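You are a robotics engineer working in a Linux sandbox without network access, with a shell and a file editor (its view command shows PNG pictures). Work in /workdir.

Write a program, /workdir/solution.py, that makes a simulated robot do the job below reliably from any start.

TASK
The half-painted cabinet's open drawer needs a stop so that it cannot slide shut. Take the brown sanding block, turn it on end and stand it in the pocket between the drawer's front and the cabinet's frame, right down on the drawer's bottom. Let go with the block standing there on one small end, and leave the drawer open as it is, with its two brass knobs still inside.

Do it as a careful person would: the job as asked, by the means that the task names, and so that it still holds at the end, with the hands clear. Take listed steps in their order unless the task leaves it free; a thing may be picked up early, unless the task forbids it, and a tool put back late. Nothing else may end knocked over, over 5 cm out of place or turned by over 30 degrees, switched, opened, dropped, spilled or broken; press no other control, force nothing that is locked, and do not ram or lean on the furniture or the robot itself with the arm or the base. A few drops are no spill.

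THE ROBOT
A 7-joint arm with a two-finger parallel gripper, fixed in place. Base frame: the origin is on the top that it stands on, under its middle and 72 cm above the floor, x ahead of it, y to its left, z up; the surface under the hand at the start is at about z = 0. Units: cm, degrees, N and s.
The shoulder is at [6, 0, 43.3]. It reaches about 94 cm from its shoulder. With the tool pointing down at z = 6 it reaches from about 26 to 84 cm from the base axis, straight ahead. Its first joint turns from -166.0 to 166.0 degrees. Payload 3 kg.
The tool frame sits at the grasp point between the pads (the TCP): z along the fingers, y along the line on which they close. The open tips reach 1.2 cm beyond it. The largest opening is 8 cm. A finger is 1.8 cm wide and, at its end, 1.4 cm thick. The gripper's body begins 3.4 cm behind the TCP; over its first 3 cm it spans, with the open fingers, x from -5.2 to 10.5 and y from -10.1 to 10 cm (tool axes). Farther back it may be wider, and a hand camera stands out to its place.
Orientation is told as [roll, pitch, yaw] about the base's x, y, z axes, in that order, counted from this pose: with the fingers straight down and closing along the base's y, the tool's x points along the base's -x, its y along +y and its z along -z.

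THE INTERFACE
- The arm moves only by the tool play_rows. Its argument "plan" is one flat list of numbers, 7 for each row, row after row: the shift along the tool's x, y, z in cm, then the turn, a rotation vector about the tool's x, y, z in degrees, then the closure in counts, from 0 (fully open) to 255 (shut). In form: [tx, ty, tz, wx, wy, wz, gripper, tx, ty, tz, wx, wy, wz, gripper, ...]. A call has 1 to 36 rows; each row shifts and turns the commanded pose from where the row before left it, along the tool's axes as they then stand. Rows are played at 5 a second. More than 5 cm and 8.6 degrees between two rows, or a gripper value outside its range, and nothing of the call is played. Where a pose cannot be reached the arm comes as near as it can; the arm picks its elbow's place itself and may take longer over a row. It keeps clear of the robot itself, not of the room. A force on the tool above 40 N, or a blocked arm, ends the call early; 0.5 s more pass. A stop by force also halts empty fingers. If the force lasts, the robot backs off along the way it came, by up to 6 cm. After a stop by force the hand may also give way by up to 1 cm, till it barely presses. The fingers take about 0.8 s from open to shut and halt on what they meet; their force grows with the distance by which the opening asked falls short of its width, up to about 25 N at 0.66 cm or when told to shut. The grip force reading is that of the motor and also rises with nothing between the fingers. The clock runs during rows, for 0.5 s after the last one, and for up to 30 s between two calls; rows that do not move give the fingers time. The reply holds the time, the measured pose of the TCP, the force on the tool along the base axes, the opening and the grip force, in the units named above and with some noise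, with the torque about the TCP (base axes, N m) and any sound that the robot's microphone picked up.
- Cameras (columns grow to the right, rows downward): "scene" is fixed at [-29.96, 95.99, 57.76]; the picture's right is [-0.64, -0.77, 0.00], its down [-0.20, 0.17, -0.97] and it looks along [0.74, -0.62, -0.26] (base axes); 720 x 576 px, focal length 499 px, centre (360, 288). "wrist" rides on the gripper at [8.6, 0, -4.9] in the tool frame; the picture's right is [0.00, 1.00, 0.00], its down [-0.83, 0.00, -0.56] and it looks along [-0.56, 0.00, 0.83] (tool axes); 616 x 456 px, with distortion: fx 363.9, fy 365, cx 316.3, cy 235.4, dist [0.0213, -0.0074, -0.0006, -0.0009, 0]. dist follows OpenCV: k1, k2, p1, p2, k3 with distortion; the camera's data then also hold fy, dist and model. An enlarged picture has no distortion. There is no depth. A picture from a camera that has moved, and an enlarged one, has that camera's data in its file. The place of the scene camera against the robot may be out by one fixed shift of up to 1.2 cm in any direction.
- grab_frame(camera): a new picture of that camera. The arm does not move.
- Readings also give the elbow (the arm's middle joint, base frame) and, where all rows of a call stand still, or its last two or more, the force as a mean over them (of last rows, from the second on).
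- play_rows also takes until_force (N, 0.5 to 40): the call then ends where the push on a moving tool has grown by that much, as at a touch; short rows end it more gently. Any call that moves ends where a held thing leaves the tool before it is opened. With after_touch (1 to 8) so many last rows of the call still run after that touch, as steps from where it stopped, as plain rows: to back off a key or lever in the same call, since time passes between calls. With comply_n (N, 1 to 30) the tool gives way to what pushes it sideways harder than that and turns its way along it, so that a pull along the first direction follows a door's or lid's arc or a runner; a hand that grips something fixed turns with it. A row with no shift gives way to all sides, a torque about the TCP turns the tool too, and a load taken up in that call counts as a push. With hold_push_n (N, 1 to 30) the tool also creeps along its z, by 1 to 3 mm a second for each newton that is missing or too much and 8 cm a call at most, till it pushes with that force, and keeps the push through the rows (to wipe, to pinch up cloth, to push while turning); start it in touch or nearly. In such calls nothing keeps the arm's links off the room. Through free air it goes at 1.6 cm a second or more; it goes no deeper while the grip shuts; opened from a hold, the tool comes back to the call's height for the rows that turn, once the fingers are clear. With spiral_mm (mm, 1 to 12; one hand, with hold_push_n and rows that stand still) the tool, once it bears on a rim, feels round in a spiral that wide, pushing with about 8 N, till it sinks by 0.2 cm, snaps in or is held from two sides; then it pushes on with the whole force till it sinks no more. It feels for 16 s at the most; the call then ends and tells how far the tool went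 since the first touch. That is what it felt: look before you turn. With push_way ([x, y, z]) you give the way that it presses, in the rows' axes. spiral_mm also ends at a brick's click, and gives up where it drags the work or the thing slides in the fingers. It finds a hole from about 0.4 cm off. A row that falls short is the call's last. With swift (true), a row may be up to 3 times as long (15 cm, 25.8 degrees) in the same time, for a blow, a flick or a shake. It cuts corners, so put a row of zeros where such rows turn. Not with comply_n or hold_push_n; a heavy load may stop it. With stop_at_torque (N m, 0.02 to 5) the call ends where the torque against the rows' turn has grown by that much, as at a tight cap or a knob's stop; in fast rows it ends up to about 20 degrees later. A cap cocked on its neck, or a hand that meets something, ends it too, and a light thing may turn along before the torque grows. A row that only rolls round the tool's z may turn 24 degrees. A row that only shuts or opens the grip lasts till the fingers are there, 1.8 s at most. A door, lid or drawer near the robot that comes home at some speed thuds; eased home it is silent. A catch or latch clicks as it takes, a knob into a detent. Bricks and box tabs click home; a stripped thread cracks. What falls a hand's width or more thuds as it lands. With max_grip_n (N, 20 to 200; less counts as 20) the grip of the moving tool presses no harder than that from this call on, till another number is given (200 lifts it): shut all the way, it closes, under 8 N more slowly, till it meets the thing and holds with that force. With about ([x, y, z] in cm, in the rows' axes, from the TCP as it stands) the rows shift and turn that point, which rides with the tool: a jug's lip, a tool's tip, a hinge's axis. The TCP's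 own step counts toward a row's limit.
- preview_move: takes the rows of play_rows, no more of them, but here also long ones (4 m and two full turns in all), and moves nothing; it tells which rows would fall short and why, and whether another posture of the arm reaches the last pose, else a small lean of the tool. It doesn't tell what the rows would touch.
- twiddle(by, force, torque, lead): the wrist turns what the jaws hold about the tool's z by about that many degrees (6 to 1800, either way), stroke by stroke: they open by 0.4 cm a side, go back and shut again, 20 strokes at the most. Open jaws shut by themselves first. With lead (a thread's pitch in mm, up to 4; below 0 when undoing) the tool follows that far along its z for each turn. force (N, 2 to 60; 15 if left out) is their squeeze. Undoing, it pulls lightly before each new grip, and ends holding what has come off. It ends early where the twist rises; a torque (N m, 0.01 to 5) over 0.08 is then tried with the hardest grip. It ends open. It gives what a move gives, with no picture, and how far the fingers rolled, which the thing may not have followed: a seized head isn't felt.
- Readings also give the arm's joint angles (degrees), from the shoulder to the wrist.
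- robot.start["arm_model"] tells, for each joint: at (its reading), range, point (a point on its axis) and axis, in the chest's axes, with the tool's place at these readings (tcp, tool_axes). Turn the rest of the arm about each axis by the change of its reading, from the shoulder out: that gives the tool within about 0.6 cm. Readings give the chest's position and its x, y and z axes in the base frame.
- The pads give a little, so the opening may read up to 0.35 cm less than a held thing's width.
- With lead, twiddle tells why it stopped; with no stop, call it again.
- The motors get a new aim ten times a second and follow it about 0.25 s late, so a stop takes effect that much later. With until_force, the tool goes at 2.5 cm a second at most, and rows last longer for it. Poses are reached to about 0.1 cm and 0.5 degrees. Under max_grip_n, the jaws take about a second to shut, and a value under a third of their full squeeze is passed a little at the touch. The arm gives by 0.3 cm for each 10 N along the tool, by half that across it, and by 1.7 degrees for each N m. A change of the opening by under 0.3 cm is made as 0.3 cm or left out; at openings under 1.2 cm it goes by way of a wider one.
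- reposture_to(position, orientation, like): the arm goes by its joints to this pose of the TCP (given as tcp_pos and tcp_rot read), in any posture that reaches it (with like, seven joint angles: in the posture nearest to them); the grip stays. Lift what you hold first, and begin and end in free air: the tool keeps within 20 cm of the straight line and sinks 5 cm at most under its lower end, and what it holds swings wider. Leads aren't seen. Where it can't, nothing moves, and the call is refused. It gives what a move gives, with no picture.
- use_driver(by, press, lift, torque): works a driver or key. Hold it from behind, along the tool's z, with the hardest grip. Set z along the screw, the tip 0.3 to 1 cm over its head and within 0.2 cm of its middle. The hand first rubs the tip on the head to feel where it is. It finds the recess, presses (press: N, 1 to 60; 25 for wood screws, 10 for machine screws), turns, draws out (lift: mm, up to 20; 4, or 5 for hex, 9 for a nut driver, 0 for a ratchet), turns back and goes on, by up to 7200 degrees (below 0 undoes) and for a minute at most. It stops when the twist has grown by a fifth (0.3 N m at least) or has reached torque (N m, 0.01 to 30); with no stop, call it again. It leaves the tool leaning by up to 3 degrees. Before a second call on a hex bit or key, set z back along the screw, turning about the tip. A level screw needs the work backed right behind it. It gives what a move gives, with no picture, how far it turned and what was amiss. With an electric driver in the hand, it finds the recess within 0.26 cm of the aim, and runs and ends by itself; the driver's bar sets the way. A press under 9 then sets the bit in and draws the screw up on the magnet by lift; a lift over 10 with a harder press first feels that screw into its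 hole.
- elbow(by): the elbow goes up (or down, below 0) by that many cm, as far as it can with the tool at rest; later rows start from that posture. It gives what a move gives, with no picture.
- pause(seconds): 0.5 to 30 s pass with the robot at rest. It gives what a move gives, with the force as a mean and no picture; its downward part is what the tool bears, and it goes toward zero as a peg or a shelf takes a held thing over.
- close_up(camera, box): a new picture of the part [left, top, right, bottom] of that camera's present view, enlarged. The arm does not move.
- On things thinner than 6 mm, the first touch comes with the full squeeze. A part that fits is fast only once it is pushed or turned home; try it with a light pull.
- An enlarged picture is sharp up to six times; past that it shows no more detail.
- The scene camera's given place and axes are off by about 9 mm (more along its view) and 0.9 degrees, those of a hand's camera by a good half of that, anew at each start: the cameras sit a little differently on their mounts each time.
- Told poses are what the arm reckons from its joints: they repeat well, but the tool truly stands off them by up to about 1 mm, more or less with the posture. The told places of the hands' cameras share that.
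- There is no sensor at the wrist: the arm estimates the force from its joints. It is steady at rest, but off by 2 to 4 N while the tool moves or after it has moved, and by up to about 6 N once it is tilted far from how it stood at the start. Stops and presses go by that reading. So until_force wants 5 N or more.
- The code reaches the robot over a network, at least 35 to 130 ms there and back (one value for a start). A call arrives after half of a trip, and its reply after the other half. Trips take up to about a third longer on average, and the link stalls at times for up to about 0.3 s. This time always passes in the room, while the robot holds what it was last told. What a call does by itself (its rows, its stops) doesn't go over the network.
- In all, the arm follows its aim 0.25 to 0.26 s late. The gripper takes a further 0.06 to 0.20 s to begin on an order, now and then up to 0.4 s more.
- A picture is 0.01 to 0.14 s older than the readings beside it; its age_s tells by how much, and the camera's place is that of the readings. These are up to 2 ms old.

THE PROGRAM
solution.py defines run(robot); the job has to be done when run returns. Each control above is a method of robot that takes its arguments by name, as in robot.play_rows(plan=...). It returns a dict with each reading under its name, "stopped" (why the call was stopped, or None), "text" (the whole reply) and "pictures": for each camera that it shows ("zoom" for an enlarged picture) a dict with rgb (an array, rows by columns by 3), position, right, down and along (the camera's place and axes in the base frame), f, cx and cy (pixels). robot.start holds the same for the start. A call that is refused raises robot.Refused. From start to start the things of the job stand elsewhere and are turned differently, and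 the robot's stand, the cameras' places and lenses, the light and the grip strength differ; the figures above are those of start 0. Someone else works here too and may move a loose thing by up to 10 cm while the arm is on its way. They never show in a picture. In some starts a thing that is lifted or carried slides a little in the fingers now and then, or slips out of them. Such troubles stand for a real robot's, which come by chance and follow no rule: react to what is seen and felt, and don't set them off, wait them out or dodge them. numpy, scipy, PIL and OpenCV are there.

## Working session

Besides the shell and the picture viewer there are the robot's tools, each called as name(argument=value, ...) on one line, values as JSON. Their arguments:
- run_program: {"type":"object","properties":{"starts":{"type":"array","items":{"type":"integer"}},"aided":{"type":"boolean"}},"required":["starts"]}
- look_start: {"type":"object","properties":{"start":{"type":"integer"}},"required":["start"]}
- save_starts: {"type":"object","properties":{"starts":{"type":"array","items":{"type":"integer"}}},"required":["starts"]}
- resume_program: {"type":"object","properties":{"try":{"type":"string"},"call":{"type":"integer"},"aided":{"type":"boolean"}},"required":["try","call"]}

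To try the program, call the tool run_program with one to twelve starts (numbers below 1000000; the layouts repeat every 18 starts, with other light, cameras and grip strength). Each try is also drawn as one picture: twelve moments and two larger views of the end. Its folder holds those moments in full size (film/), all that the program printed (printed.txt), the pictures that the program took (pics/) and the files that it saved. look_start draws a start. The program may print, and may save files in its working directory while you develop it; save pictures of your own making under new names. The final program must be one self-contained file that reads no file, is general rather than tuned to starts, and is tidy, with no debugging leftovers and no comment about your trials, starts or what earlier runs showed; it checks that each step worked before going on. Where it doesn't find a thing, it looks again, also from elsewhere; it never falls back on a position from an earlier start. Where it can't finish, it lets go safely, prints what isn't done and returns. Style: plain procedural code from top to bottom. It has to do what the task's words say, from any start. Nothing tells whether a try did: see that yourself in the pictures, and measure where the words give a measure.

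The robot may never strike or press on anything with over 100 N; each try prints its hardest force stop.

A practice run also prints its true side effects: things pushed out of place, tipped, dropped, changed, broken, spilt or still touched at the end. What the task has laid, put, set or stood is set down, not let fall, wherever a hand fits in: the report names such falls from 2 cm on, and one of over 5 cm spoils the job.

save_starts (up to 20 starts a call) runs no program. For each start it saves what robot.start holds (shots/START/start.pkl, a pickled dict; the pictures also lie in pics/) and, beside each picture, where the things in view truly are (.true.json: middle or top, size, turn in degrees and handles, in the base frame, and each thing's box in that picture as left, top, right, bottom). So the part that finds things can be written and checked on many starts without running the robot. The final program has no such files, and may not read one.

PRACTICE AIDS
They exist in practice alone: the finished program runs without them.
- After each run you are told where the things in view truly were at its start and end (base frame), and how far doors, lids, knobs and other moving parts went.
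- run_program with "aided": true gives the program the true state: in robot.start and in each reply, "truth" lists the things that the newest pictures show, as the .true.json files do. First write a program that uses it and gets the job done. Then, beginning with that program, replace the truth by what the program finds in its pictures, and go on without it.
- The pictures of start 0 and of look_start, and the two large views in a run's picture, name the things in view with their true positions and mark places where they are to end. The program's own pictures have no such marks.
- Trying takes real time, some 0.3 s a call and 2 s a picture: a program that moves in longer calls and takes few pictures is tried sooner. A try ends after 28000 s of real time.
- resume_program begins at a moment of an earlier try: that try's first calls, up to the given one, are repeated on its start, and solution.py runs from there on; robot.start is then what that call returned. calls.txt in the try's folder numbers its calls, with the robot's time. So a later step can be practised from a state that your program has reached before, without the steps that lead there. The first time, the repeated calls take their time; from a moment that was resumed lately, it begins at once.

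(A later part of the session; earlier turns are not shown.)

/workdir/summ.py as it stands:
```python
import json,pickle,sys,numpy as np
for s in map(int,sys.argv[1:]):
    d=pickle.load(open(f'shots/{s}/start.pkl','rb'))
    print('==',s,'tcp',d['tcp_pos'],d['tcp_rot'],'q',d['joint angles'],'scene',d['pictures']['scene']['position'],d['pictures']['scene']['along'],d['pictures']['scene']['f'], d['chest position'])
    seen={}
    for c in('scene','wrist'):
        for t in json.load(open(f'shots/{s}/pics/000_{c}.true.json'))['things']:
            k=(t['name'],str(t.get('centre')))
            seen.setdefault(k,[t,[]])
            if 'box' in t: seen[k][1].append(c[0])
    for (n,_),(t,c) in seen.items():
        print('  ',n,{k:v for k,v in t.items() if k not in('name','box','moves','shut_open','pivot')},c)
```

```bash
cd /workdir/dev; sed -n 901,1353p S.py; cat ed.py summ.py
```

```text
        sight = 12 if target[2] > DRAWER_BOTTOM else cabinet_distance(world, np.linspace(eye, target, 12)[:8]).min()
        if sight > 2:
            tracks.append([pose(eye + turn("z", bearing) @ shift, axes) @ np.linalg.inv(world["camera"])
                           for shift in shifts])
            costs.append(bearings[bearing] + 3 * rank + (slant / 20) ** 2 + (side / 15) ** 2 + max(12 - sight, 0) / 3)
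    _, postures = go_to_best(robot, world, rank_tracks(world, tracks, costs, 2.5, 6, world["held"]), aim)
    views = [look(robot, world)]
    for posture in postures[1:]:
        travel(robot, world, [world["posture"], posture])
        views.append(look(robot, world))
    return views


# ---------------------------------------------------------------- the steps of the job

def place_cabinet(world, values, doubt):
    world.update(cabinet=pose((values[0], values[1], 0), turn("z", values[2])), cabinet_doubt=doubt)


def measure_drawer(world):
    """Fit the cabinet, the drawer and the knobs to the view from above, with what is known of the camera's mount."""
    view = corrected(world, world["drawer_view"])
    values = np.array([*world["cabinet"][:2, 3], heading(world["cabinet"][:3, 0]), world["drawer_out"]])
    for reach in (3, 1):
        values, _, share = fit_cabinet(view, values, reach, 2)
    log('cabinet',values.round(2),round(share,2)) #DBG
    if share < 0.75 or not DRAWER_FRONT + 5 < values[3] < DRAWER_TRAVEL + 2.5:
        world["drawer_view"] = None
        raise Trouble("the open drawer does not show from above")
    place_cabinet(world, values, 0.3 if mount_known(world) else 2)
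    world["drawer_out"] = min(values[3], DRAWER_TRAVEL)
    world["knobs"] = find_knobs(world, view)
    log('knobs',np.round(world['knobs'],1).tolist()) #DBG


def view_drawer(robot, world):
    bearings = {heading(world["cabinet"][:3, 0]) + swing: (swing / 25) ** 2 for swing in range(-60, 61, 20)}
    target = apply(world["cabinet"], (-7, 0, 48))
    world["drawer_view"], = go_look(robot, world, target, (36, 30, 42), bearings, "a view of the drawer")
    measure_drawer(world)


def find_cabinet(robot, world):
    """Find the cabinet with the scene camera, else from high up with both cameras, then measure it from above."""
    found = search_cabinet(make_view(robot.grab_frame(camera="scene")["pictures"]["scene"]))
    for bearing in (0, 55, -55, 110, -110):
        if found is not None:
            break
        if world["cabinet"] is None:
            set_heights(world, np.where(np.linalg.norm(cell_places(), axis=2) > 38, LEVELS[-1], UNSEEN_HEIGHT))
        go_to_best(robot, world, [(0, 0, np.array([[bearing, -35.0, 0, 85, 0, 115, 0]]))], "a lookout")
        found = search_cabinet(make_view(robot.grab_frame(camera="scene")["pictures"]["scene"]))
        if found is None:
            found = search_cabinet(look(robot, world))
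    if found is None:
        raise Trouble("the cabinet is not in sight")
    place_cabinet(world, found, 5)
    set_heights(world, np.full(world["heights"].shape, UNSEEN_HEIGHT))
    view_drawer(robot, world)


def likely_places(robot, world):
    """Where to look for the block: at speckled brown patches in the scene camera, then all round the cabinet."""
    scene = make_view(robot.grab_frame(camera="scene")["pictures"]["scene"])
    cabinet = world["cabinet"]
    x, y, yaw = fit_cabinet(scene, np.array([*cabinet[:2, 3], heading(cabinet[:3, 0])]), 2, 2)[0]
    hidden = grown(draw_cabinet(scene, pose((x, y, 0), turn("z", yaw)), world["drawer_out"]) > 0, 4)
    patches = []
    for overlap, place in block_candidates(scene, hidden)[:3]:
        if overlap > 0.3:
            size = np.array(hidden.shape[::-1])
            corner = np.clip(project(scene, resting(*place)[:3, 3]) - size / 8, 0, 0.75 * size).astype(int)
            zoom = robot.close_up(camera="scene", box=[*corner.tolist(), *(corner + size // 4).tolist()])
            zoom = make_view(zoom["pictures"]["zoom"])
            grain = speckle(zoom, ~grown(cork_mask(zoom), 2), resting(*place))
            log('patch',round(overlap,2),np.round(place,1),round(grain,3)) #DBG
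            patches.append((overlap * min(grain, 0.035), resting(*place)[:3, 3]))
    around = apply(cabinet, [(x, y, 0) for x in (-40, -18, 8) for y in (-55, -28, 0, 28, 55) if x < 0 or y])
    around = sorted((place for place in around if 20 < np.linalg.norm(place) < 95),
                    key=lambda place: np.linalg.norm(place[:2] - world["tool"][:2, 3]))
    return [place for _, place in sorted(patches, key=lambda patch: -patch[0])] + around


def find_block(robot, world):
    """Find the block with the wrist camera."""
    for place in likely_places(robot, world):
        try:
            view, = go_look(robot, world, place, (48, 38, 62), dict.fromkeys(range(0, 360, 30), 0), "a view of the bench")
        except NoWay:
            continue
        if sight_block(world, view):
            return
    raise Trouble("the block is nowhere to be seen on the bench")


def survey(robot, world):
    """See the block from a new side, which also tells the camera's mount, and map what stands round it."""
    first = heading(world["spots"][-1]["sights"][0][0]["told"][:3, 0]) - 90
    swings = range(0, 360, 30) if mount_known(world) else range(60, 301, 20)
    bearings = {first + swing: 0 if mount_known(world) else 150 / abs(wrapped(swing)) for swing in swings}
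    block = world["block"]
    views = go_look(robot, world, block[:3, 3], (55, 46), bearings, "a view of the block",
                    ((0, -3.5, 0), (0, 3.5, 0), (-6, 0, 0)))
    for view in views:
        if not sight_block(world, corrected(world, view)):
            raise Trouble("the block is no longer in sight")
    if not mount_known(world) or difference(block, world["block"])[0] > 4:
        raise Trouble("the block has been moved")
    measure_drawer(world)
    map_bench(world, views)
    world["surveyed"] = world["block"][:2, 3]


def grips(block, kinds=None):
    """The ways to take the block, as (cost, kind, the tool's pose, the block's pose in the tool)."""
    face = place_of(block)[0]
    ways = []
    for kind, flip in itertools.product((GRIPS_LYING if face else GRIPS_STANDING)[:kinds], (0, 180)):
        cost, slant, roll, inset = kind
        turned = block @ pose(rotation=turn("xyz"[face], flip))
        if face:
            point = apply(turned, (inset - BLOCK[0] / 2, 0, 0)) + UP * (BLOCK[face] / 2 - 1.1)
            rotation = turn("z", heading(turned[:3, 0])) @ turn("y", -slant) @ DOWN @ turn("z", roll)
        else:
            turned = turned @ pose(rotation=turn("z", 180 * (block[2, 0] > 0)))
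            point = apply(turned, (inset - BLOCK[0] / 2, 0, 0))
            rotation = turn("z", heading(turned[:3, 2]) + roll) @ turn("y", -slant) @ DOWN
        tool = pose(point, rotation)
        ways.append((cost, kind, tool, np.linalg.inv(tool) @ turned))
    return ways


def placed(held, foot, yaw, on_end):
    """The held block's pose as it stands or lies at this foot, with the fingers closing across the heading `yaw`."""
    across = np.round(held[1, :3])
    own = np.array([(1, 0, 0), across, np.cross((1, 0, 0), across)])
    rotation = turn("z", yaw) @ turn("y", 90 if on_end else 180 * (own[2] @ held[2, :3] > 0)) @ own
    return pose(foot + UP * (np.abs(rotation[2]) @ BLOCK) / 2, rotation)


def drawer_plans(world, held):
    """Poses for the held block in the pocket, clear of the knobs, and the ranked tracks down to them."""
    middle = (DRAWER_FRONT - world["drawer_out"]) / 2
    stands, costs = [], []
    for y, swing in itertools.product(range(-8, 9, 2), (0, -12, 12, -24, 24)):
        stand = world["cabinet"] @ placed(held, (middle, y, DRAWER_BOTTOM), swing, on_end=True)
        gap = knob_gap(world, stand)
        if gap > 1:
            stands.append(stand)
            costs.append((y / 2.5) ** 2 + (swing / 12) ** 2 + max(3.5 - gap, 0) ** 2)
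    if not stands or lean((stands[0] @ np.linalg.inv(held))[:3, 2]) > 36:
        return [], []
    tracks = [[raised(stand, height) @ np.linalg.inv(held) for height in (OVER_DRAWER, 5, 0)] for stand in stands]
    return stands, rank_tracks(world, tracks, costs, 1, 2.5, at_work=True)


def knob_gap(world, stand):
    knobs = apply(world["cabinet"], np.reshape([(x, y, stand[2, 3]) for x, y in world["knobs"]], (-1, 3)))
    return box_distance(within(stand, knobs), -BLOCK / 2, BLOCK / 2).min(initial=20) - KNOB_RADIUS


def bench_plans(world, held, home, on_end):
    """Poses for the held block on free bench near its home, and the tracks down to them, ranked with the next grip."""
    feet = np.array([home + (x, y, 0) for x in range(-15, 16, 3) for y in range(-15, 16, 3)])
    room = np.minimum(clutter_distance(world, feet), cabinet_distance(world, feet))
    chosen = [home]
    for foot in feet[np.argsort(-room)[:(room > 3).sum()]]:
        if min(np.linalg.norm(foot - other) for other in chosen) > 5:
            chosen.append(foot)
    sole = np.array(list(itertools.product((-0.55, -0.28, 0, 0.28, 0.55), repeat=3))) * BLOCK
    places, tracks, costs = [], [], []
    for foot, yaw in itertools.product(chosen[:8], range(0, 360, 20)):
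        place = placed(held, foot, yaw, on_end)
        under = cells(apply(place, sole))
        if world["heights"][under].max() < 0.7 and cabinet_distance(world, apply(place, sole)).min() > 1:
            places.append(place)
            tracks.append([raised(place, height) @ np.linalg.inv(held) for height in (OVER_BENCH, 0)])
            costs.append(np.linalg.norm(foot - home) / 8 + 10 * (1 - world["bare"][under].mean()))
    ranked = rank_tracks(world, tracks, costs, 0.8, 4, at_work=True)
    again = [(index, tool) for index in {entry[1] for entry in ranked} for _, _, tool, _ in grips(places[index], 1)]
    onward = np.full(len(places), 30.0)
    for cost, number, *_ in rank_tracks(world, [[tool] for _, tool in again], np.zeros(len(again)), 0.8, 4, at_work=True):
        onward[again[number][0]] = min(onward[again[number][0]], cost)
    return places, sorted(((cost + onward[index], index, *rest) for cost, index, *rest in ranked), key=lambda entry: entry[0])


def next_plan(world, held, home):
    """The best place for a block held like this, as (cost, whether it is the pocket, poses, ranked tracks)."""
    places, ranked = drawer_plans(world, held)
    if ranked:
        return ranked[0][0], True, places, ranked
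    best = np.inf, False, [], []
    flatness = np.degrees(np.arccos(np.clip(held[2, 0], -1, 1)))
    for on_end, detour in ((True, 20 + max(flatness - 55, 0) / 4), (False, 30)):
        if best[0] > detour + 3:
            places, ranked = bench_plans(world, held, home, on_end)
            if ranked and ranked[0][0] + detour < best[0]:
                best = ranked[0][0] + detour, False, places, ranked
    return best


def rank_grips(world, ways, need):
    """The tracks down to the grips, ranked together with the best place to which each lets the block be taken."""
    tracks = [[raised(tool, height) for height in (OVER_BENCH, 3, 0)] for _, _, tool, _ in ways]
    onward, ranked = {}, []
    for cost, index, *rest in rank_tracks(world, tracks, [way[0] for way in ways], need, 2.5, at_work=True):
        _, kind, _, held = ways[index]
        if kind not in onward:
            onward[kind] = next_plan(world, held, world["block"][:3, 3] * (1, 1, 0))[0]
        if np.isfinite(onward[kind]):
            ranked.append((cost + onward[kind], index, *rest))
    log('onward',{k[1:]:round(float(v),1) for k,v in onward.items()}) #DBG
    return sorted(ranked, key=lambda entry: entry[0])


def on_bench(block):
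    return block[2, 3] < DRAWER_UNDER


def sight_again(world, view):
    """Look for the loose block where it was last known to be, on the bench or in the drawer; gives whether it shows."""
    if on_bench(world["block"]):
        return sight_block(world, view)
    world["block"] = follow_block(view, world["marks"], world["block"], world["block"][:3, 3] - UP * BLOCK[0] / 2)
    return world["block"] is not None


def take_block(robot, world):
    """Come down over the block, shut the fingers on it and lift it."""
    planned = world["block"]
    ways = grips(planned)
    ranked = rank_grips(world, ways, 0.3) or rank_grips(world, ways, -0.7)
    if not on_bench(planned):  # There the block is known only from the side that the camera has seen.
        ranked = [entry for entry in ranked if ways[entry[1]][2][:3, 0] @ world["tool"][:3, 0] > 0.5]
    index, _ = go_to_best(robot, world, ranked, "the block")
    log('grip',ways[index][1]) #DBG
    for height in (OVER_BENCH - 3, 0):
        view = look(robot, world)
        if not sight_again(world, view) or np.greater(difference(planned, world["block"]), (0.8, 5)).any():
            raise Trouble("the block is not where it was")
        _, _, tool, held = grips(world["block"])[index]
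        if glide(robot, world, raised(tool, height), 0.5, until_force=9):
            raise Trouble("the fingers met something on the way down to the block")
    world["spots"][-1]["touched"] = True
    set_grip(robot, world, SHUT)
    if abs(world["opening"] + 0.15 - BLOCK @ np.abs(held[1, :3])) > 0.5:
        raise Trouble("the fingers did not close on the block's sides")
    marks = face_marks(corrected(world, view), tool @ held, -0.3)
    view = look(robot, world)
    block = match_block(view, marks, tool @ held)
    if block is None or np.greater(difference(block, tool @ held), (1.2, 10)).any():
        raise Trouble("the block does not sit in the fingers as it should")
    held = np.linalg.inv(world["tool"]) @ tool @ held
    held[1, 3] = 0
    world.update(held=held, marks=face_marks(view, world["tool"] @ held, -0.3), block=None, width=world["opening"])
    if on_bench(planned):
        world["home"] = planned[:3, 3] * (1, 1, 0)
    log('marks',{k:len(v[0]) for k,v in world['marks'].items()}) #DBG
    world["below"] = planned
    rise(robot, world, OVER_BENCH if on_bench(planned) else OVER_DRAWER)


def slipped(world):
    return world["held"] is not None and world["opening"] < world["width"] - 0.8


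def check_hold(robot, world):
    """See how the block now sits in the fingers; gives the view."""
    view = look(robot, world)
    if slipped(world):
        raise Trouble("the block has slipped out of the fingers")
    block = follow_block(view, world["marks"], world["tool"] @ world["held"], world["tool"][:3, 3])
    if block is None:
        raise Trouble("the block does not show clearly in the fingers")
    world["held"] = np.linalg.inv(world["tool"]) @ block
    log('hold',world['held'][:3,3].round(2),'block',block[:3,3].round(2),'tilt',tilt(block).round(1)) #DBG
    return view


def lower_onto(robot, world, stand):
    """Lower the held block to the pose `stand`, watching it in the fingers, till its foot is felt and seen to be down."""
    for _ in range(10):
        block = world["tool"] @ world["held"]
        height = block[2, 3] - stand[2, 3]
        tool = stand @ np.linalg.inv(world["held"])
        if room_along(world, [raised(tool, height), raised(tool, height / 2), tool]) < 0.3:
            raise Trouble("the block has shifted in the fingers, which leaves the hand no room")
        touched = False
        if np.greater(difference(block, raised(stand, height)), (0.6, 2)).any():
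            stopped = glide(robot, world, raised(tool, max(height, 1.5)), 0.5)
        elif height > 2:
            stopped = glide(robot, world, raised(tool, max(height - 6, 1.2)), 0.5, until_force=9)
        else:
            stopped, touched = None, bool(glide(robot, world, raised(tool, -1.2), 0.1, until_force=5))
        if stopped:
            raise Trouble(f"the block was stopped on its way down ({stopped})")
        check_hold(robot, world)
        block = world["tool"] @ world["held"]
        if touched and abs(block[2, 3] - stand[2, 3]) < 0.8 and tilt(block) < 3:
            return
    raise Trouble("the block does not come to stand")


def let_go(robot, world):
    """Open the fingers and lift the hand off the block."""
    world.update(block=world["tool"] @ world["held"], held=None)
    set_grip(robot, world, OPEN)
    rise(robot, world, OVER_BENCH)


def set_on_bench(robot, world, places, ranked):
    """Set the held block down on the bench, where it can be taken in a better grip."""
    index, _ = go_to_best(robot, world, ranked, "a free spot of the bench")
    world["below"] = places[index]
    check_hold(robot, world)
    lower_onto(robot, world, places[index])
    let_go(robot, world)
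    view, block = look(robot, world), world["block"]
    seen = match_block(view, world["marks"], block)
    world.update(block=resting(*place_of(block)), surveyed=block[:2, 3])
    if (seen is None or np.greater(difference(seen, block), (1, 5)).any()) and not sight_block(world, view):
        raise Trouble("the block did not stay where it was set down")


def stand_in_drawer(robot, world, stands, ranked):
    """Carry the block over the pocket, stand it on the drawer's bottom and see that it stays so."""
    index, _ = go_to_best(robot, world, ranked, "the pocket")
    world["below"] = stands[index]
    knobs = find_knobs(world, check_hold(robot, world))
    log('knobs',np.round(knobs,1).tolist()) #DBG
    world["knobs"] = knobs if len(knobs) > 1 else knobs + world["knobs"]
    if knob_gap(world, stands[index]) < 0.8:
        raise Trouble("a knob lies where the block was to stand")
    if TEST: TEST(robot,world) #DBG
    lower_onto(robot, world, stands[index])
    let_go(robot, world)
    if not sight_again(world, look(robot, world)) or np.greater(difference(world["block"], stands[index]), (1.5, 6)).any():
        raise Trouble("the block did not stay standing in the pocket")
    log('final',within(world['cabinet'],world['block'][:3,3]).round(2),tilt(world['block']).round(1)) #DBG


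def next_step(robot, world):
    """Find and take the block unless it is held, and set it down at its next place; gives whether that is the pocket."""
    if world["drawer_view"] is None:
        find_cabinet(robot, world)
    if world["held"] is None:
        if world["block"] is None:
            find_block(robot, world)
        if on_bench(world["block"]) and (world["surveyed"] is None or np.linalg.norm(world["block"][:2, 3] - world["surveyed"]) > 3):
            survey(robot, world)
            import pickle; pickle.dump({k:v for k,v in world.items() if k not in('clutter','spots','drawer_view')},open('world.pkl','wb')) #DBG
        take_block(robot, world)
    check_hold(robot, world)
    _, to_pocket, places, ranked = next_plan(world, world["held"], world["home"])
    if to_pocket:
        stand_in_drawer(robot, world, places, ranked)
    else:
        set_on_bench(robot, world, places, ranked)
    return to_pocket


def put_back(robot, world):
    """Set the held block down by touch alone: on free bench if there is a way to it, else on what is under it."""
    plans = (bench_plans(world, world["held"], world["home"], on_end)[1] for on_end in (False, True))
    try:
        go_to_best(robot, world, [entry for ranked in plans for entry in ranked], "a free spot of the bench")
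    except (NoWay, robot.Refused):
        pass
    for _ in range(12):
        drop = min(world["tool"][2, 3] - 1.5, 8)
        if drop < 0.3 or glide(robot, world, raised(world["tool"], -drop), 0.25, until_force=6):
            break
    world["below"] = world["tool"] @ world["held"]
    let_go(robot, world)


def recover(robot, world, keep_hold):
    """After a trouble: free the hand, bring it up into open air and look where the block now is."""
    note(world, robot.pause(seconds=1))
    if slipped(world):
        world.update(held=None, block=world["below"])
    if world["held"] is not None and not keep_hold:
        put_back(robot, world)
    if world["held"] is None and world["grip"] != OPEN:
        set_grip(robot, world, OPEN)
    for _ in range(5):
        room = clearance(world, world["posture"][None], world["held"])[0]
        if room > 2.5 or room_along(world, [raised(world["tool"], 3)]) < min(room, 0.3):
            break
        glide(robot, world, raised(world["tool"], 3), 0.5, until_force=12)
    if world["block"] is not None:
        sight_again(world, look(robot, world))


def last_look(robot, world):
    """Draw the hand back to where it sees the whole drawer, and tell how things stand."""
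    opened = world["drawer_out"]
    try:
        rise(robot, world, 4)
        view_drawer(robot, world)
    except (Trouble, robot.Refused) as trouble:
        print(f"The block stands in the pocket, but the drawer and its knobs are not checked: {trouble}.")
        return
    if world["drawer_out"] < opened - 1.5 or len(world["knobs"]) < 2:
        print(f"The block stands in the pocket, but the drawer is out by {world['drawer_out']:.1f} cm "
              f"({opened:.1f} cm before) and shows {len(world['knobs'])} of its two knobs.")
    else:
        print("Done: the block stands in the pocket, and the drawer is open with both knobs in it.")


def run(robot):
    start = robot.start
    arm = {name: np.array(values, float) for name, values in start["arm_model"].items()}
    world = {"arm": {**arm, "chest": np.array(start["chest position"], float)}, "grip": OPEN, "mount": np.zeros(6),
             "cabinet": None, "drawer_view": None, "drawer_out": DRAWER_TRAVEL,
             "block": None, "held": None, "spots": [], "surveyed": None, "vessels": [],
             "bare": np.zeros(cell_places().shape[:2], bool), "shunned": [], "chance": np.random.default_rng(0)}
    note(world, start)
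    world["aim"] = world["posture"]
    world["camera"] = np.linalg.inv(world["tool"]) @ make_view(start["pictures"]["wrist"])["pose"]
    set_heights(world, np.full(world["bare"].shape, UNSEEN_HEIGHT))
    setbacks, reason = 0, "no grip has led to the pocket"
    for _ in range(MOST_STEPS):
        try:
            if setbacks:
                recover(robot, world, keep_hold=setbacks % 3 > 0)
            if next_step(robot, world):
                last_look(robot, world)
                return
            setbacks = 0
        except (Trouble, robot.Refused) as trouble:
            setbacks += 1
            reason = "the block has slipped out of the fingers" if slipped(world) else str(trouble)
            print(f"Setback: {reason}.")
            log('TROUBLE',reason) #DBG
            if isinstance(trouble, NoWay):
                world["surveyed"] = None
            if not slipped(world):
                world["shunned"].append(world["aim"])
            if setbacks == MOST_SETBACKS:
                break
    for _ in range(3):
        try:
            recover(robot, world, keep_hold=False)
            break
        except (Trouble, robot.Refused) as trouble:
            print(f"Setback in letting go: {trouble}.")
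    print(f"Not done: the block has not been stood in the drawer's pocket; {reason}.")
_run=run #DBG
def run(robot): #DBG
    np.set_printoptions(suppress=True,linewidth=200); LOG.clear() #DBG
    try: _run(robot) #DBG
    finally: open('log.txt','w').write('\n'.join(LOG)) #DBG
"""helper: replace whole top-level functions in S.py"""
import re
def load(): return open('/workdir/dev/S.py').read()
def save(s): open('/workdir/dev/S.py','w').write(s)
def span(s,name):
    m=re.search(r'^def '+name+r'\(',s,re.M); assert m,name
    n=re.search(r'^\S',s[m.end():][s[m.end():].index('\n'):],re.M)
    start=m.end()+s[m.end():].index('\n')
    return m.start(), (start+n.start() if n else len(s))
def put(s,name,text):
    a,b=span(s,name); return s[:a]+(text.strip('\n')+'\n\n\n' if text else '')+s[b:]
def rep(s,a,b):
    assert s.count(a)==1,(s.count(a),a); return s.replace(a,b)
import sys,glob,re
for d in sorted(glob.glob(f'/workdir/runs/{sys.argv[1]}_start*'),key=lambda d:int(d.split('start')[1])):
    out=[];last='';room=99;nm=9999;sl=[];pre=''
    for l in open(d+'/log.txt'):
        l=l.strip()
        if l[:1]=='@': last=l
        if l[:4]=='grip': out.append('G'+l[l.index(',')+1:].replace(' ','').strip(')'))
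        if l[:5]=='MOVED': out.append(l)
        if l[:6]=='travel': room=min(room,float(l.split('[')[-1][:-1]))
        if l[:5]=='match':
            n=[float(x) for x in re.findall(r'-?\d+\.?\d*',l)]; nm=min(nm,int(n[0]))
            if max(map(abs,n[1:4]))>0.3 or max(map(abs,n[4:7]))>2: out.append('slide'+str([round(x,1) for x in n[1:7]]).replace(' ',''))
        if l[:7]=='TROUBLE': out.append('!'+l[8:36]+' z'+last.split(']')[0].split()[-1])
        if l[:5]=='final': out.append(l)
    print(d.split('start')[1],f'room{room} m{nm}',' '.join(out))
```

```bash
cd /workdir/dev; cp ../solution.py prev012.py; cp S.py ../solution.py; python -c "import ast;ast.parse(open('../solution.py').read())"; python -m pyflakes S.py 2>&1 | head
```

```text
python3.13: No module named pyflakes
```

run_program(starts=[4,5,10], aided=true)

```text
start 4: the program ran to its end; ended at 251 s after 185 calls; force stops 0; side effects: none; picture: runs/013_start4/film.png
truly, at the start (base frame, cm): sanding block middle [36.0, 49.1, 1.5], turned -156.0 degrees; wet paint brush middle [54.6, 12.7, 53.7], turned 91.0 degrees; spare brass knob middle [45.0, 15.0, 43.7], turned -90.0 degrees; cabinet drawer middle [45.7, 25.2, 45.1], slid to 13.0 (shut 0.0, open 13.0); brass drop pull middle [36.0, 25.1, 44.4], turned to 0.0 degrees (shut 0.0, open 150.0); mirrored cabinet middle [61.5, 25.2, 34.1], turned -90.0 degrees
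truly, at the end (base frame, cm): sanding block middle [46.7, 25.3, 47.9], turned -180.0 degrees; drawer top [46.5, 25.2, 42.4], turned -90.0 degrees; wet paint brush middle [54.6, 12.7, 53.7], turned 91.0 degrees; cabinet drawer middle [45.7, 25.2, 45.1], slid to 13.0 (shut 0.0, open 13.0); brass drop pull middle [36.0, 25.1, 44.4], turned to -0.0 degrees (shut 0.0, open 150.0); spare brass knob middle [45.0, 15.0, 43.7], turned -90.0 degrees; spare brass knob middle [45.0, 36.0, 43.7], turned -90.0 degrees
truly, parts that move: cabinet drawer slides from 0 (shut) to 130 (open) mm: 130 at the start, 130 to 130 on the way, 130 at the end; brass drop pull turns from 0 (shut) to 150 (open) degrees: 0 at the start, 0 to 0 on the way, -0 at the end; mirror door turns from 0 (shut) to 120 (open) degrees: 0 at the start, 0 to 0 on the way, 0 at the end; desk fan vanes turns from 0 (shut) to 180 (open) degrees: 0 at the start, 0 to 0 on the way, 0 at the end; desk fan speed dial turns from 0 (shut) to 120 (open) degrees: 0 at the start, 0 to 0 on the way, 0 at the end; water mister trigger turns from 0 (shut) to 20 (open) degrees: -0 at the start, -0 to -0 on the way, -0 at the end
Setback: the block has slipped out of the fingers.
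Setback: the block has slipped out of the fingers.
solution.py:1208: UserWarning: Gimbal lock detected. Setting third angle to zero since it is not possible to uniquely determine all angles.
  rise(robot, world, OVER_BENCH)
Setback: the block did not stay where it was set down.
Done: the block stands in the pocket, and the drawer is open with both knobs in it.

start 5: the program ran to its end; ended at 307 s after 201 calls; force stops 0; side effects: none; picture: runs/013_start5/film.png
truly, at the start (base frame, cm): sanding block middle [53.7, 4.7, 1.5], turned 121.0 degrees
truly, at the end (base frame, cm): sanding block middle [73.7, -8.0, 47.9], turned -135.0 degrees; spare brass knob middle [66.5, -2.8, 43.7], turned -45.0 degrees; wet paint brush middle [89.7, -12.5, 53.7], turned 136.0 degrees; cabinet drawer middle [74.5, -9.9, 45.1], slid to 13.0 (shut 0.0, open 13.0); brass drop pull middle [67.8, -16.9, 44.4], turned to 0.0 degrees (shut 0.0, open 150.0); spare brass knob middle [81.3, -17.6, 43.7], turned -45.0 degrees
truly, parts that move: cabinet drawer slides from 0 (shut) to 130 (open) mm: 130 at the start, 130 to 130 on the way, 130 at the end; brass drop pull turns from 0 (shut) to 150 (open) degrees: 0 at the start, 0 to 0 on the way, 0 at the end; mirror door turns from 0 (shut) to 120 (open) degrees: 0 at the start, 0 to 0 on the way, 0 at the end; desk fan vanes turns from 0 (shut) to 180 (open) degrees: 0 at the start, 0 to 0 on the way, 0 at the end; desk fan speed dial turns from 0 (shut) to 120 (open) degrees: 0 at the start, 0 to 0 on the way, 0 at the end; water mister trigger turns from 0 (shut) to 20 (open) degrees: -0 at the start, -0 to -0 on the way, -0 at the end
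Setback: the block has slipped out of the fingers.
Setback: the block is not where it was.
Setback: the block has slipped out of the fingers.
Done: the block stands in the pocket, and the drawer is open with both knobs in it.

start 10: the program ran to its end; ended at 130 s after 90 calls; force stops 0; side effects: none; picture: runs/013_start10/film.png
truly, at the start (base frame, cm): sanding block middle [35.7, 55.2, 1.5], turned -156.0 degrees; brass drop pull middle [36.0, 25.1, 44.4], turned to 0.0 degrees (shut 0.0, open 150.0)
truly, at the end (base frame, cm): sanding block middle [46.8, 25.3, 47.9], turned 0.0 degrees; drawer top [46.5, 25.2, 42.4], turned -90.0 degrees; wet paint brush middle [54.6, 12.7, 53.7], turned 91.0 degrees; cabinet drawer middle [45.7, 25.2, 45.1], slid to 13.0 (shut 0.0, open 13.0); brass drop pull middle [36.0, 25.1, 44.4], turned to -0.0 degrees (shut 0.0, open 150.0); spare brass knob middle [45.0, 15.0, 43.7], turned -90.0 degrees; spare brass knob middle [45.0, 36.0, 43.7], turned -90.0 degrees
truly, parts that move: brass drop pull turns from 0 (shut) to 150 (open) degrees: 0 at the start, 0 to 0 on the way, -0 at the end; cabinet drawer slides from 0 (shut) to 130 (open) mm: 130 at the start, 130 to 130 on the way, 130 at the end; mirror door turns from 0 (shut) to 120 (open) degrees: 0 at the start, 0 to 0 on the way, 0 at the end
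Done: the block stands in the pocket, and the drawer is open with both knobs in it.
```

```bash
cd /workdir/dev; python summ.py 013; grep -n "did not stay" -B22 -A14 ../runs/013_start4/log.txt | cut -c1-220
```

```text
4 room0.4 m180 G40,180,2.7 !the block has slipped out of z6.69 G35,180,2.7 G12,0,2.4 slide[2.7,0.0,-0.0,0.5,-0.1,-0.4] !the block has slipped out of z31.46 G0,0,2.0 MOVED wide paint brush [46.1, 78.2, 0.8] [46.1, 77.6, 1.5] !the block did not stay where z16.5 G12,0,2.4 slide[3.2,0.0,-0.2,0.8,1.4,0.0] slide[0.3,0.0,-0.5,-0.6,4.5,0.1] final [-5.49  0.06 48.19] 0.0
5 room2.8 m89 G40,180,2.7 G12,0,2.4 slide[3.2,-0.1,0.1,0.4,-0.2,-0.7] !the block has slipped out of z31.99 G40,180,2.7 !the block is not where it wa z9.42 G20,180,2.0 !the block has slipped out of z9.35 G18,0,2.4 G12,0,2.4 final [-5.52  2.03 48.06] 0.1
10 room2.2 m115 G35,180,2.7 G12,0,2.4 final [-5.39 -0.03 48.02] 0.1
277-travel [ 78.  59.  -7.  91. -83.  87. -31.] dev 0.3 elbow [[0.1 0.1]] room [3.4]
278-   @ 172.4 [44.62, 51.86, 16.35] [-108.5, 90.0, 51.0] [1.2, 1.6, 0.7] 6.16 44.1 None []
279-TRUTH [45.3, 51.7, 12.9] -112.0 90 [7.3, 18.5]
280-match 220 [-0.08 -0.06 -0.09  0.02  0.06  0.14] 0.16
281-hold [-3.27 -0.07  0.83] block [45.42 51.64 13.08] tilt 0.1
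282-glide [44.48 51.86 10.35] [-23.1  89.9 136.3] {'until_force': 9}
283-   @ 175.8 [44.45, 51.96, 10.39] [-115.0, 90.0, 44.5] [0.8, 0.4, 0.1] 6.16 43.9 None []
284-   @ 176.8 [44.45, 51.94, 10.36] [-109.1, 90.0, 50.4] [0.6, 0.6, -0.1] 6.16 44.5 None []
285-TRUTH [45.2, 51.8, 6.9] -111.0 90 [1.4, 12.5]
286-match 228 [-0.02  0.01  0.02 -0.   -0.07 -0.09] 0.17
287-hold [-3.25 -0.06  0.8 ] block [45.22 51.72  7.11] tilt 0.1
288-glide [44.5  51.87  7.55] [  39.5   89.9 -161.1] {'until_force': 5}
289-   @ 180.7 [44.45, 51.92, 9.01] [-176.5, 90.0, -17.1] [-0.2, 0.1, 2.5] 6.16 43.7 stopped in row 16: the force on the tool changed by as much  []
290-   @ 181.8 [44.45, 51.92, 9.01] [172.5, 90.0, -28.1] [-0.3, -0.1, 2.4] 6.16 44.1 None []
291-TRUTH [45.2, 51.8, 5.6] -111.0 90 [0.0, 11.1]
292-match 215 [ 0.01  0.01  0.   -0.09 -0.01  0.17] 0.15
293-hold [-3.27 -0.05  0.8 ] block [45.22 51.69  5.74] tilt 0.1
294-   @ 183.6 [44.45, 51.92, 9.01] [175.1, 90.0, -25.5] [-0.1, 0.0, 1.8] 7.96 0.1 None []
295-glide [44.45 51.92 16.51] [-159.4   90.     0. ] {}
296-   @ 185.1 [44.47, 51.91, 16.49] [47.8, 90.0, -152.6] [1.0, 0.4, -0.4] 7.96 0.0 None []
297-   @ 186.2 [44.48, 51.92, 16.5] [-175.6, 90.0, -16.2] [0.9, 0.6, -0.1] 7.96 0.0 None []
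298-TRUTH [45.2, 51.8, 5.5] 160.0 90 [0.0, 11.0]
299:TROUBLE the block did not stay where it was set down
300-   @ 187.8 [44.47, 51.92, 16.49] [179.9, 90.0, -20.7] [0.8, 0.7, -0.2] 7.96 0.1 None []
301-patch 0.33 [  1.   44.3  70.6 103.7] 0.056
302-go a view of the bench 394 66 [6.  6.2] 2
303-   @ 190.8 [43.19, 59.99, 25.8] [20.1, 54.3, 171.8] [0.0, 0.5, -0.2] 7.96 0.2 None []
304-travel [ 76.  50.  -7.  77. -51.  78. -68.] dev 1.4 elbow [[0.3 0.1]] room [10.2]
305-   @ 192.5 [39.68, 70.59, 42.96] [0.0, 24.3, 180.0] [1.7, -1.1, -0.5] 7.96 0.0 None []
306-travel [  74.   41.   -7.   62.  -19.   69. -106.] dev 1.2 elbow [[0.1 0.1]] room [12.7]
307-   @ 193.5 [39.69, 70.6, 43.08] [0.1, 24.3, -180.0] [0.8, -1.5, -0.6] 7.96 0.1 None []
308-TRUTH [45.2, 51.8, 5.5] 160.0 90 [0.0, 11.0]
309-refine 0 [45.17 51.84 69.21] 49 49 49 0.049
310-refine 0 [47.96 69.26 22.23] 15 35 35 0.029
311-adjust 5 [ 0.   45.16 51.83 69.15] [-0.35 -0.25 -0.32  0.29  0.1  -0.5 ] 0.04
312-onward {(12, 0, 2.4): 1.6, (20, 0, 2.4): 2.6, (30, 0, 2.4): 9.9, (0, 0, 2.4): 4.2}
313-go the block 10 1 [2.2 7. ] 2
```

```bash
cd /workdir/dev; for r in 4 5; do grep -n "^grip (0, 12" -A48 ../runs/013_start$r/log.txt | grep -v "refine\|adjust" | cut -c1-170 | head -52; echo ------; done
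```

```text
163:grip (0, 12, 0, 2.4)
164-   @ 107.7 [36.22, 49.13, 16.08] [-0.1, -12.0, -99.9] [-0.1, -0.1, -0.9] 7.99 0.1 None []
165-TRUTH [36.2, 49.2, 5.5] -94.0 90 [0.0, 11.0]
169-glide [36.18 49.   13.1 ] [   0.   -12.  -100.3] {'until_force': 9}
170-   @ 109.8 [36.16, 48.92, 13.15] [-0.1, -12.1, -100.4] [0.8, 0.9, -0.2] 7.99 0.1 None []
171-   @ 110.8 [36.17, 48.93, 13.18] [-0.1, -12.0, -100.4] [0.9, 0.9, 0.2] 7.99 0.1 None []
172-TRUTH [36.2, 49.2, 5.5] -94.0 90 [0.0, 11.0]
176-glide [36.18 49.01  8.6 ] [   0.   -12.  -100.3] {'until_force': 9}
177-   @ 113.8 [36.24, 48.99, 8.53] [-0.1, -12.0, -100.4] [0.2, 0.9, -0.7] 7.99 0.1 None []
178-   @ 115.2 [36.24, 48.99, 8.53] [-0.1, -12.0, -100.4] [0.1, 0.9, -0.5] 6.16 43.9 None []
179-   @ 116.2 [36.24, 48.99, 8.53] [-0.1, -12.0, -100.4] [0.2, 0.7, -0.5] 6.16 44.0 None []
180-TRUTH [36.2, 49.2, 5.5] -23.0 90 [0.0, 11.0]
181-match 506 [ 0.1  -0.01 -0.    0.06 -0.03 -0.02] 0.19
182-marks {(2, -1): 936}
183-glide [36.24 48.99 16.03] [  -0.1  -12.  -100.4] {}
184-   @ 118.4 [36.21, 48.98, 16.0] [-0.1, -12.0, -100.4] [0.2, 0.7, -3.1] 6.1 42.1 None []
185-   @ 119.4 [36.2, 48.97, 15.97] [-0.1, -12.0, -100.4] [0.3, -0.1, -3.0] 6.1 42.6 None []
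186-TRUTH [36.2, 49.1, 10.2] -170.0 90 [4.7, 15.7]
187-match 586 [ 2.73  0.01 -0.    0.46 -0.15 -0.39] 0.11
188-match 565 [-0.   -0.    0.    0.01  0.    0.  ] 0.1
189-hold [1.21 0.01 5.63] block [36.2  48.98 10.21] tilt 0.4
190-go the pocket 111 10 [2.5 7. ] 5
191-   @ 121.2 [37.06, 56.31, 31.46] [9.3, 1.5, -96.9] [0.4, -0.2, 3.1] 2.0 0.0 the held thing left the tool; the commanded pose is now the  ['heard: thud']
192-travel [  62.   10.    5.  106.  -20.   45. -187.] dev 12.1 elbow [[ 7.  13.4]] room [4.4]
193-TROUBLE the block has slipped out of the fingers
194-   @ 122.7 [37.04, 55.96, 30.36] [8.9, 0.8, -97.0] [1.2, 0.6, 0.6] 0.0 34.5 None []
195-   @ 124.5 [37.04, 55.96, 30.36] [8.9, 0.8, -97.0] [1.2, 0.5, 1.0] 7.99 0.0 None []
196-   @ 125.5 [37.05, 55.96, 30.36] [8.9, 0.8, -97.0] [1.1, 0.5, 0.7] 7.99 0.0 None []
197-TRUTH [51.3, 63.6, 1.5] -161.0 0 [0.0, 3.0]
199-patch 0.93 [ 2.  50.1 65.4 18.6] 0.069
200-patch 0.33 [  1.   44.   71.1 105.6] 0.055
201-go a view of the bench 301 68 [5.7 7. ] 3
202-   @ 128.2 [33.17, 61.5, 34.88] [3.2, 7.1, -113.8] [1.5, -0.7, -0.6] 7.99 0.1 None []
203-travel [  60.   23.    8.  102.   -8.   49. -174.] dev 0.3 elbow [[0.1 0.1]] room [9.1]
204-   @ 129.8 [46.13, 63.1, 41.48] [-0.1, 23.9, -149.8] [0.1, -0.8, -0.6] 7.99 0.0 None []
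205-travel [  64.   26.   -5.   91.  -14.   42. -142.] dev 3.5 elbow [[0.7 0.4]] room [5.6]
206-   @ 130.8 [46.09, 63.11, 41.47] [0.0, 24.0, -149.7] [0.2, -0.5, -0.5] 7.99 0.2 None []
207-TRUTH [51.3, 63.6, 1.5] -161.0 0 [0.0, 3.0]
211-go a view of the block 109 106 [6.  5.3] 2
--
318:grip (0, 12, 0, 2.4)
319-   @ 201.4 [45.21, 51.88, 16.09] [-0.2, -12.2, -20.8] [1.0, 1.5, 0.8] 7.96 0.1 None []
320-TRUTH [45.2, 51.8, 5.5] 160.0 90 [0.0, 11.0]
324-glide [45.24 51.79 13.1 ] [ -0.  -12.  -20.7] {'until_force': 9}
325-   @ 203.7 [45.21, 51.8, 13.16] [0.2, -11.9, -20.8] [2.5, -1.1, -0.1] 7.96 0.0 None []
326-   @ 204.8 [45.19, 51.8, 13.16] [0.2, -11.8, -20.8] [2.4, -1.1, -0.3] 7.96 0.1 None []
327-TRUTH [45.2, 51.8, 5.5] 160.0 90 [0.0, 11.0]
331-glide [45.25 51.79  8.6 ] [ -0.  -12.  -20.6] {'until_force': 9}
332-   @ 207.7 [45.28, 51.73, 8.53] [0.2, -11.9, -20.8] [1.7, -1.7, 0.5] 7.96 0.1 None []
333-   @ 209.2 [45.27, 51.73, 8.54] [0.1, -11.8, -20.8] [1.7, -1.4, 0.5] 6.16 44.0 None []
334-   @ 210.3 [45.27, 51.73, 8.54] [0.1, -11.8, -20.8] [2.0, -1.5, 0.2] 6.16 44.3 None []
335-TRUTH [45.2, 51.8, 5.5] -168.0 90 [0.0, 11.0]
------
115:grip (0, 12, 0, 2.4)
116-   @ 77.8 [38.82, 4.76, 16.1] [0.0, -12.1, -160.3] [-0.2, -1.3, 0.0] 7.96 0.1 None []
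117-TRUTH [38.9, 4.8, 5.5] 20.0 90 [0.0, 11.0]
121-glide [38.75  4.72 13.1 ] [   0.  -12. -160.] {'until_force': 9}
122-   @ 80.1 [38.78, 4.76, 13.11] [0.0, -12.1, -159.8] [0.2, -1.5, -0.4] 7.96 0.0 None []
123-   @ 81.2 [38.75, 4.75, 13.09] [0.0, -12.2, -159.8] [-0.2, -1.5, -0.4] 7.96 0.2 None []
124-TRUTH [38.9, 4.8, 5.5] 20.0 90 [0.0, 11.0]
128-glide [38.76  4.73  8.6 ] [   0.   -12.  -160.1] {'until_force': 9}
129-   @ 84.1 [38.74, 4.75, 8.6] [-0.1, -11.9, -160.3] [1.1, -0.8, 0.6] 7.96 0.0 None []
130-   @ 85.7 [38.74, 4.75, 8.61] [0.0, -11.8, -160.3] [0.9, -0.8, 0.6] 6.15 38.7 None []
131-   @ 86.8 [38.74, 4.75, 8.61] [0.0, -11.8, -160.3] [1.0, -0.9, 0.8] 6.15 39.3 None []
132-TRUTH [38.9, 4.8, 5.5] 148.0 90 [0.0, 11.0]
133-match 402 [ 0.14  0.02 -0.01 -0.16  0.06  0.  ] 0.3
134-marks {(2, -1): 1020}
135-glide [38.74  4.75 16.11] [   0.   -11.8 -160.3] {}
136-   @ 89.0 [38.69, 4.72, 16.1] [0.0, -11.8, -160.3] [-0.4, -0.5, -1.5] 6.08 35.9 None []
137-   @ 90.1 [38.68, 4.72, 16.07] [0.0, -11.8, -160.3] [-0.6, -0.5, -1.5] 6.08 36.1 None []
138-TRUTH [38.8, 4.8, 9.7] -59.0 90 [4.1, 15.2]
139-match 463 [ 3.25 -0.11  0.06  0.39 -0.18 -0.73] 0.2
140-match 451 [ 0.   -0.    0.    0.02  0.01  0.  ] 0.19
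141-hold [ 1.25 -0.11  6.24] block [38.59  4.81  9.71] tilt 0.7
142-go the pocket 54 15 [2.5 3.9] 6
143-   @ 94.1 [40.75, 8.3, 18.36] [0.8, -15.6, -169.6] [0.0, -1.8, -0.7] 6.08 36.3 None []
144-travel [   9.    6.    4.  153.   -1.   36. -176.] dev 2.8 elbow [[0.2 0.1]] room [4.9]
145-   @ 96.0 [53.14, 20.01, 31.99] [8.1, -5.3, 155.3] [1.7, -1.1, 1.3] 1.01 0.0 the held thing left the tool; the commanded pose is now the  ['heard: thud']
146-travel [  12.    7.   14.  121.   -4.   61. -122.] dev 7.9 elbow [[0.2 3.5]] room [5.8]
147-TROUBLE the block has slipped out of the fingers
148-   @ 97.6 [53.1, 19.9, 31.87] [8.0, -5.1, 155.4] [0.9, -0.7, 0.2] 0.0 30.3 None []
149-   @ 99.4 [53.1, 19.89, 31.86] [8.0, -5.1, 155.4] [1.0, -0.7, -0.3] 7.97 0.0 None []
150-   @ 100.5 [53.1, 19.89, 31.86] [8.0, -5.1, 155.5] [0.8, -0.8, -0.2] 7.97 0.1 None []
151-TRUTH [45.9, 28.4, 2.3] 141.0 15 [0.0, 4.5]
153-patch 0.52 [  0.   69.9   0.5 117.7] 0.009
154-go a view of the bench 313 11 [6. 7.] 4
155-   @ 105.3 [40.87, 12.35, 24.63] [19.9, 3.5, 122.1] [0.8, -0.3, 0.3] 7.97 0.1 None []
156-travel [  8.  -1.  14. 148.  -8.  52. -93.] dev 5.1 elbow [[0.1 0.1]] room [13.6]
157-   @ 106.9 [38.09, -5.99, 22.7] [15.3, -2.2, 29.6] [0.1, -1.0, -1.3] 7.97 0.0 None []
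158-travel [ -8.  -8.  -7. 163.  20.  36. -61.] dev 2.3 elbow [[0.2 0.1]] room [8.3]
159-   @ 108.3 [49.74, -11.13, 38.4] [0.1, -17.6, 30.2] [0.8, -0.2, -1.8] 7.97 0.0 None []
160-travel [-20. -18.   3. 149.  22.  39. -63.] dev 0.5 elbow [[0.1 0.1]] room [8.]
161-   @ 109.4 [49.7, -11.11, 38.34] [0.1, -17.6, 30.2] [0.9, -0.2, -1.7] 7.97 0.1 None []
162-TRUTH [45.9, 28.4, 2.3] 141.0 15 [0.0, 4.5]
--
382:grip (0, 12, 0, 2.4)
383-   @ 256.8 [55.95, 15.84, 16.13] [0.0, -11.9, -59.7] [0.9, -0.7, -0.8] 8.0 0.1 None []
384-TRUTH [56.0, 15.9, 5.5] 54.0 90 [0.0, 11.0]
388-glide [55.98 15.85 13.1 ] [  0.  -12.  -60.7] {'until_force': 9}
389-   @ 259.3 [55.99, 15.86, 13.15] [-0.1, -11.9, -60.7] [0.9, -0.5, -0.2] 8.0 0.0 None []
390-   @ 260.4 [55.99, 15.85, 13.14] [-0.1, -11.9, -60.7] [0.9, -0.5, -0.1] 8.0 0.1 None []
391-TRUTH [56.0, 15.9, 5.5] 54.0 90 [0.0, 11.0]
395-glide [55.98 15.85  8.6 ] [ -0.  -12.  -60.6] {'until_force': 9}
396-   @ 263.6 [55.99, 15.78, 8.69] [-0.1, -11.9, -60.8] [0.1, 0.2, 0.1] 8.0 0.0 None []
397-   @ 265.2 [56.0, 15.77, 8.64] [-0.1, -12.1, -60.9] [0.6, 0.1, -0.4] 6.15 39.0 None []
------
```

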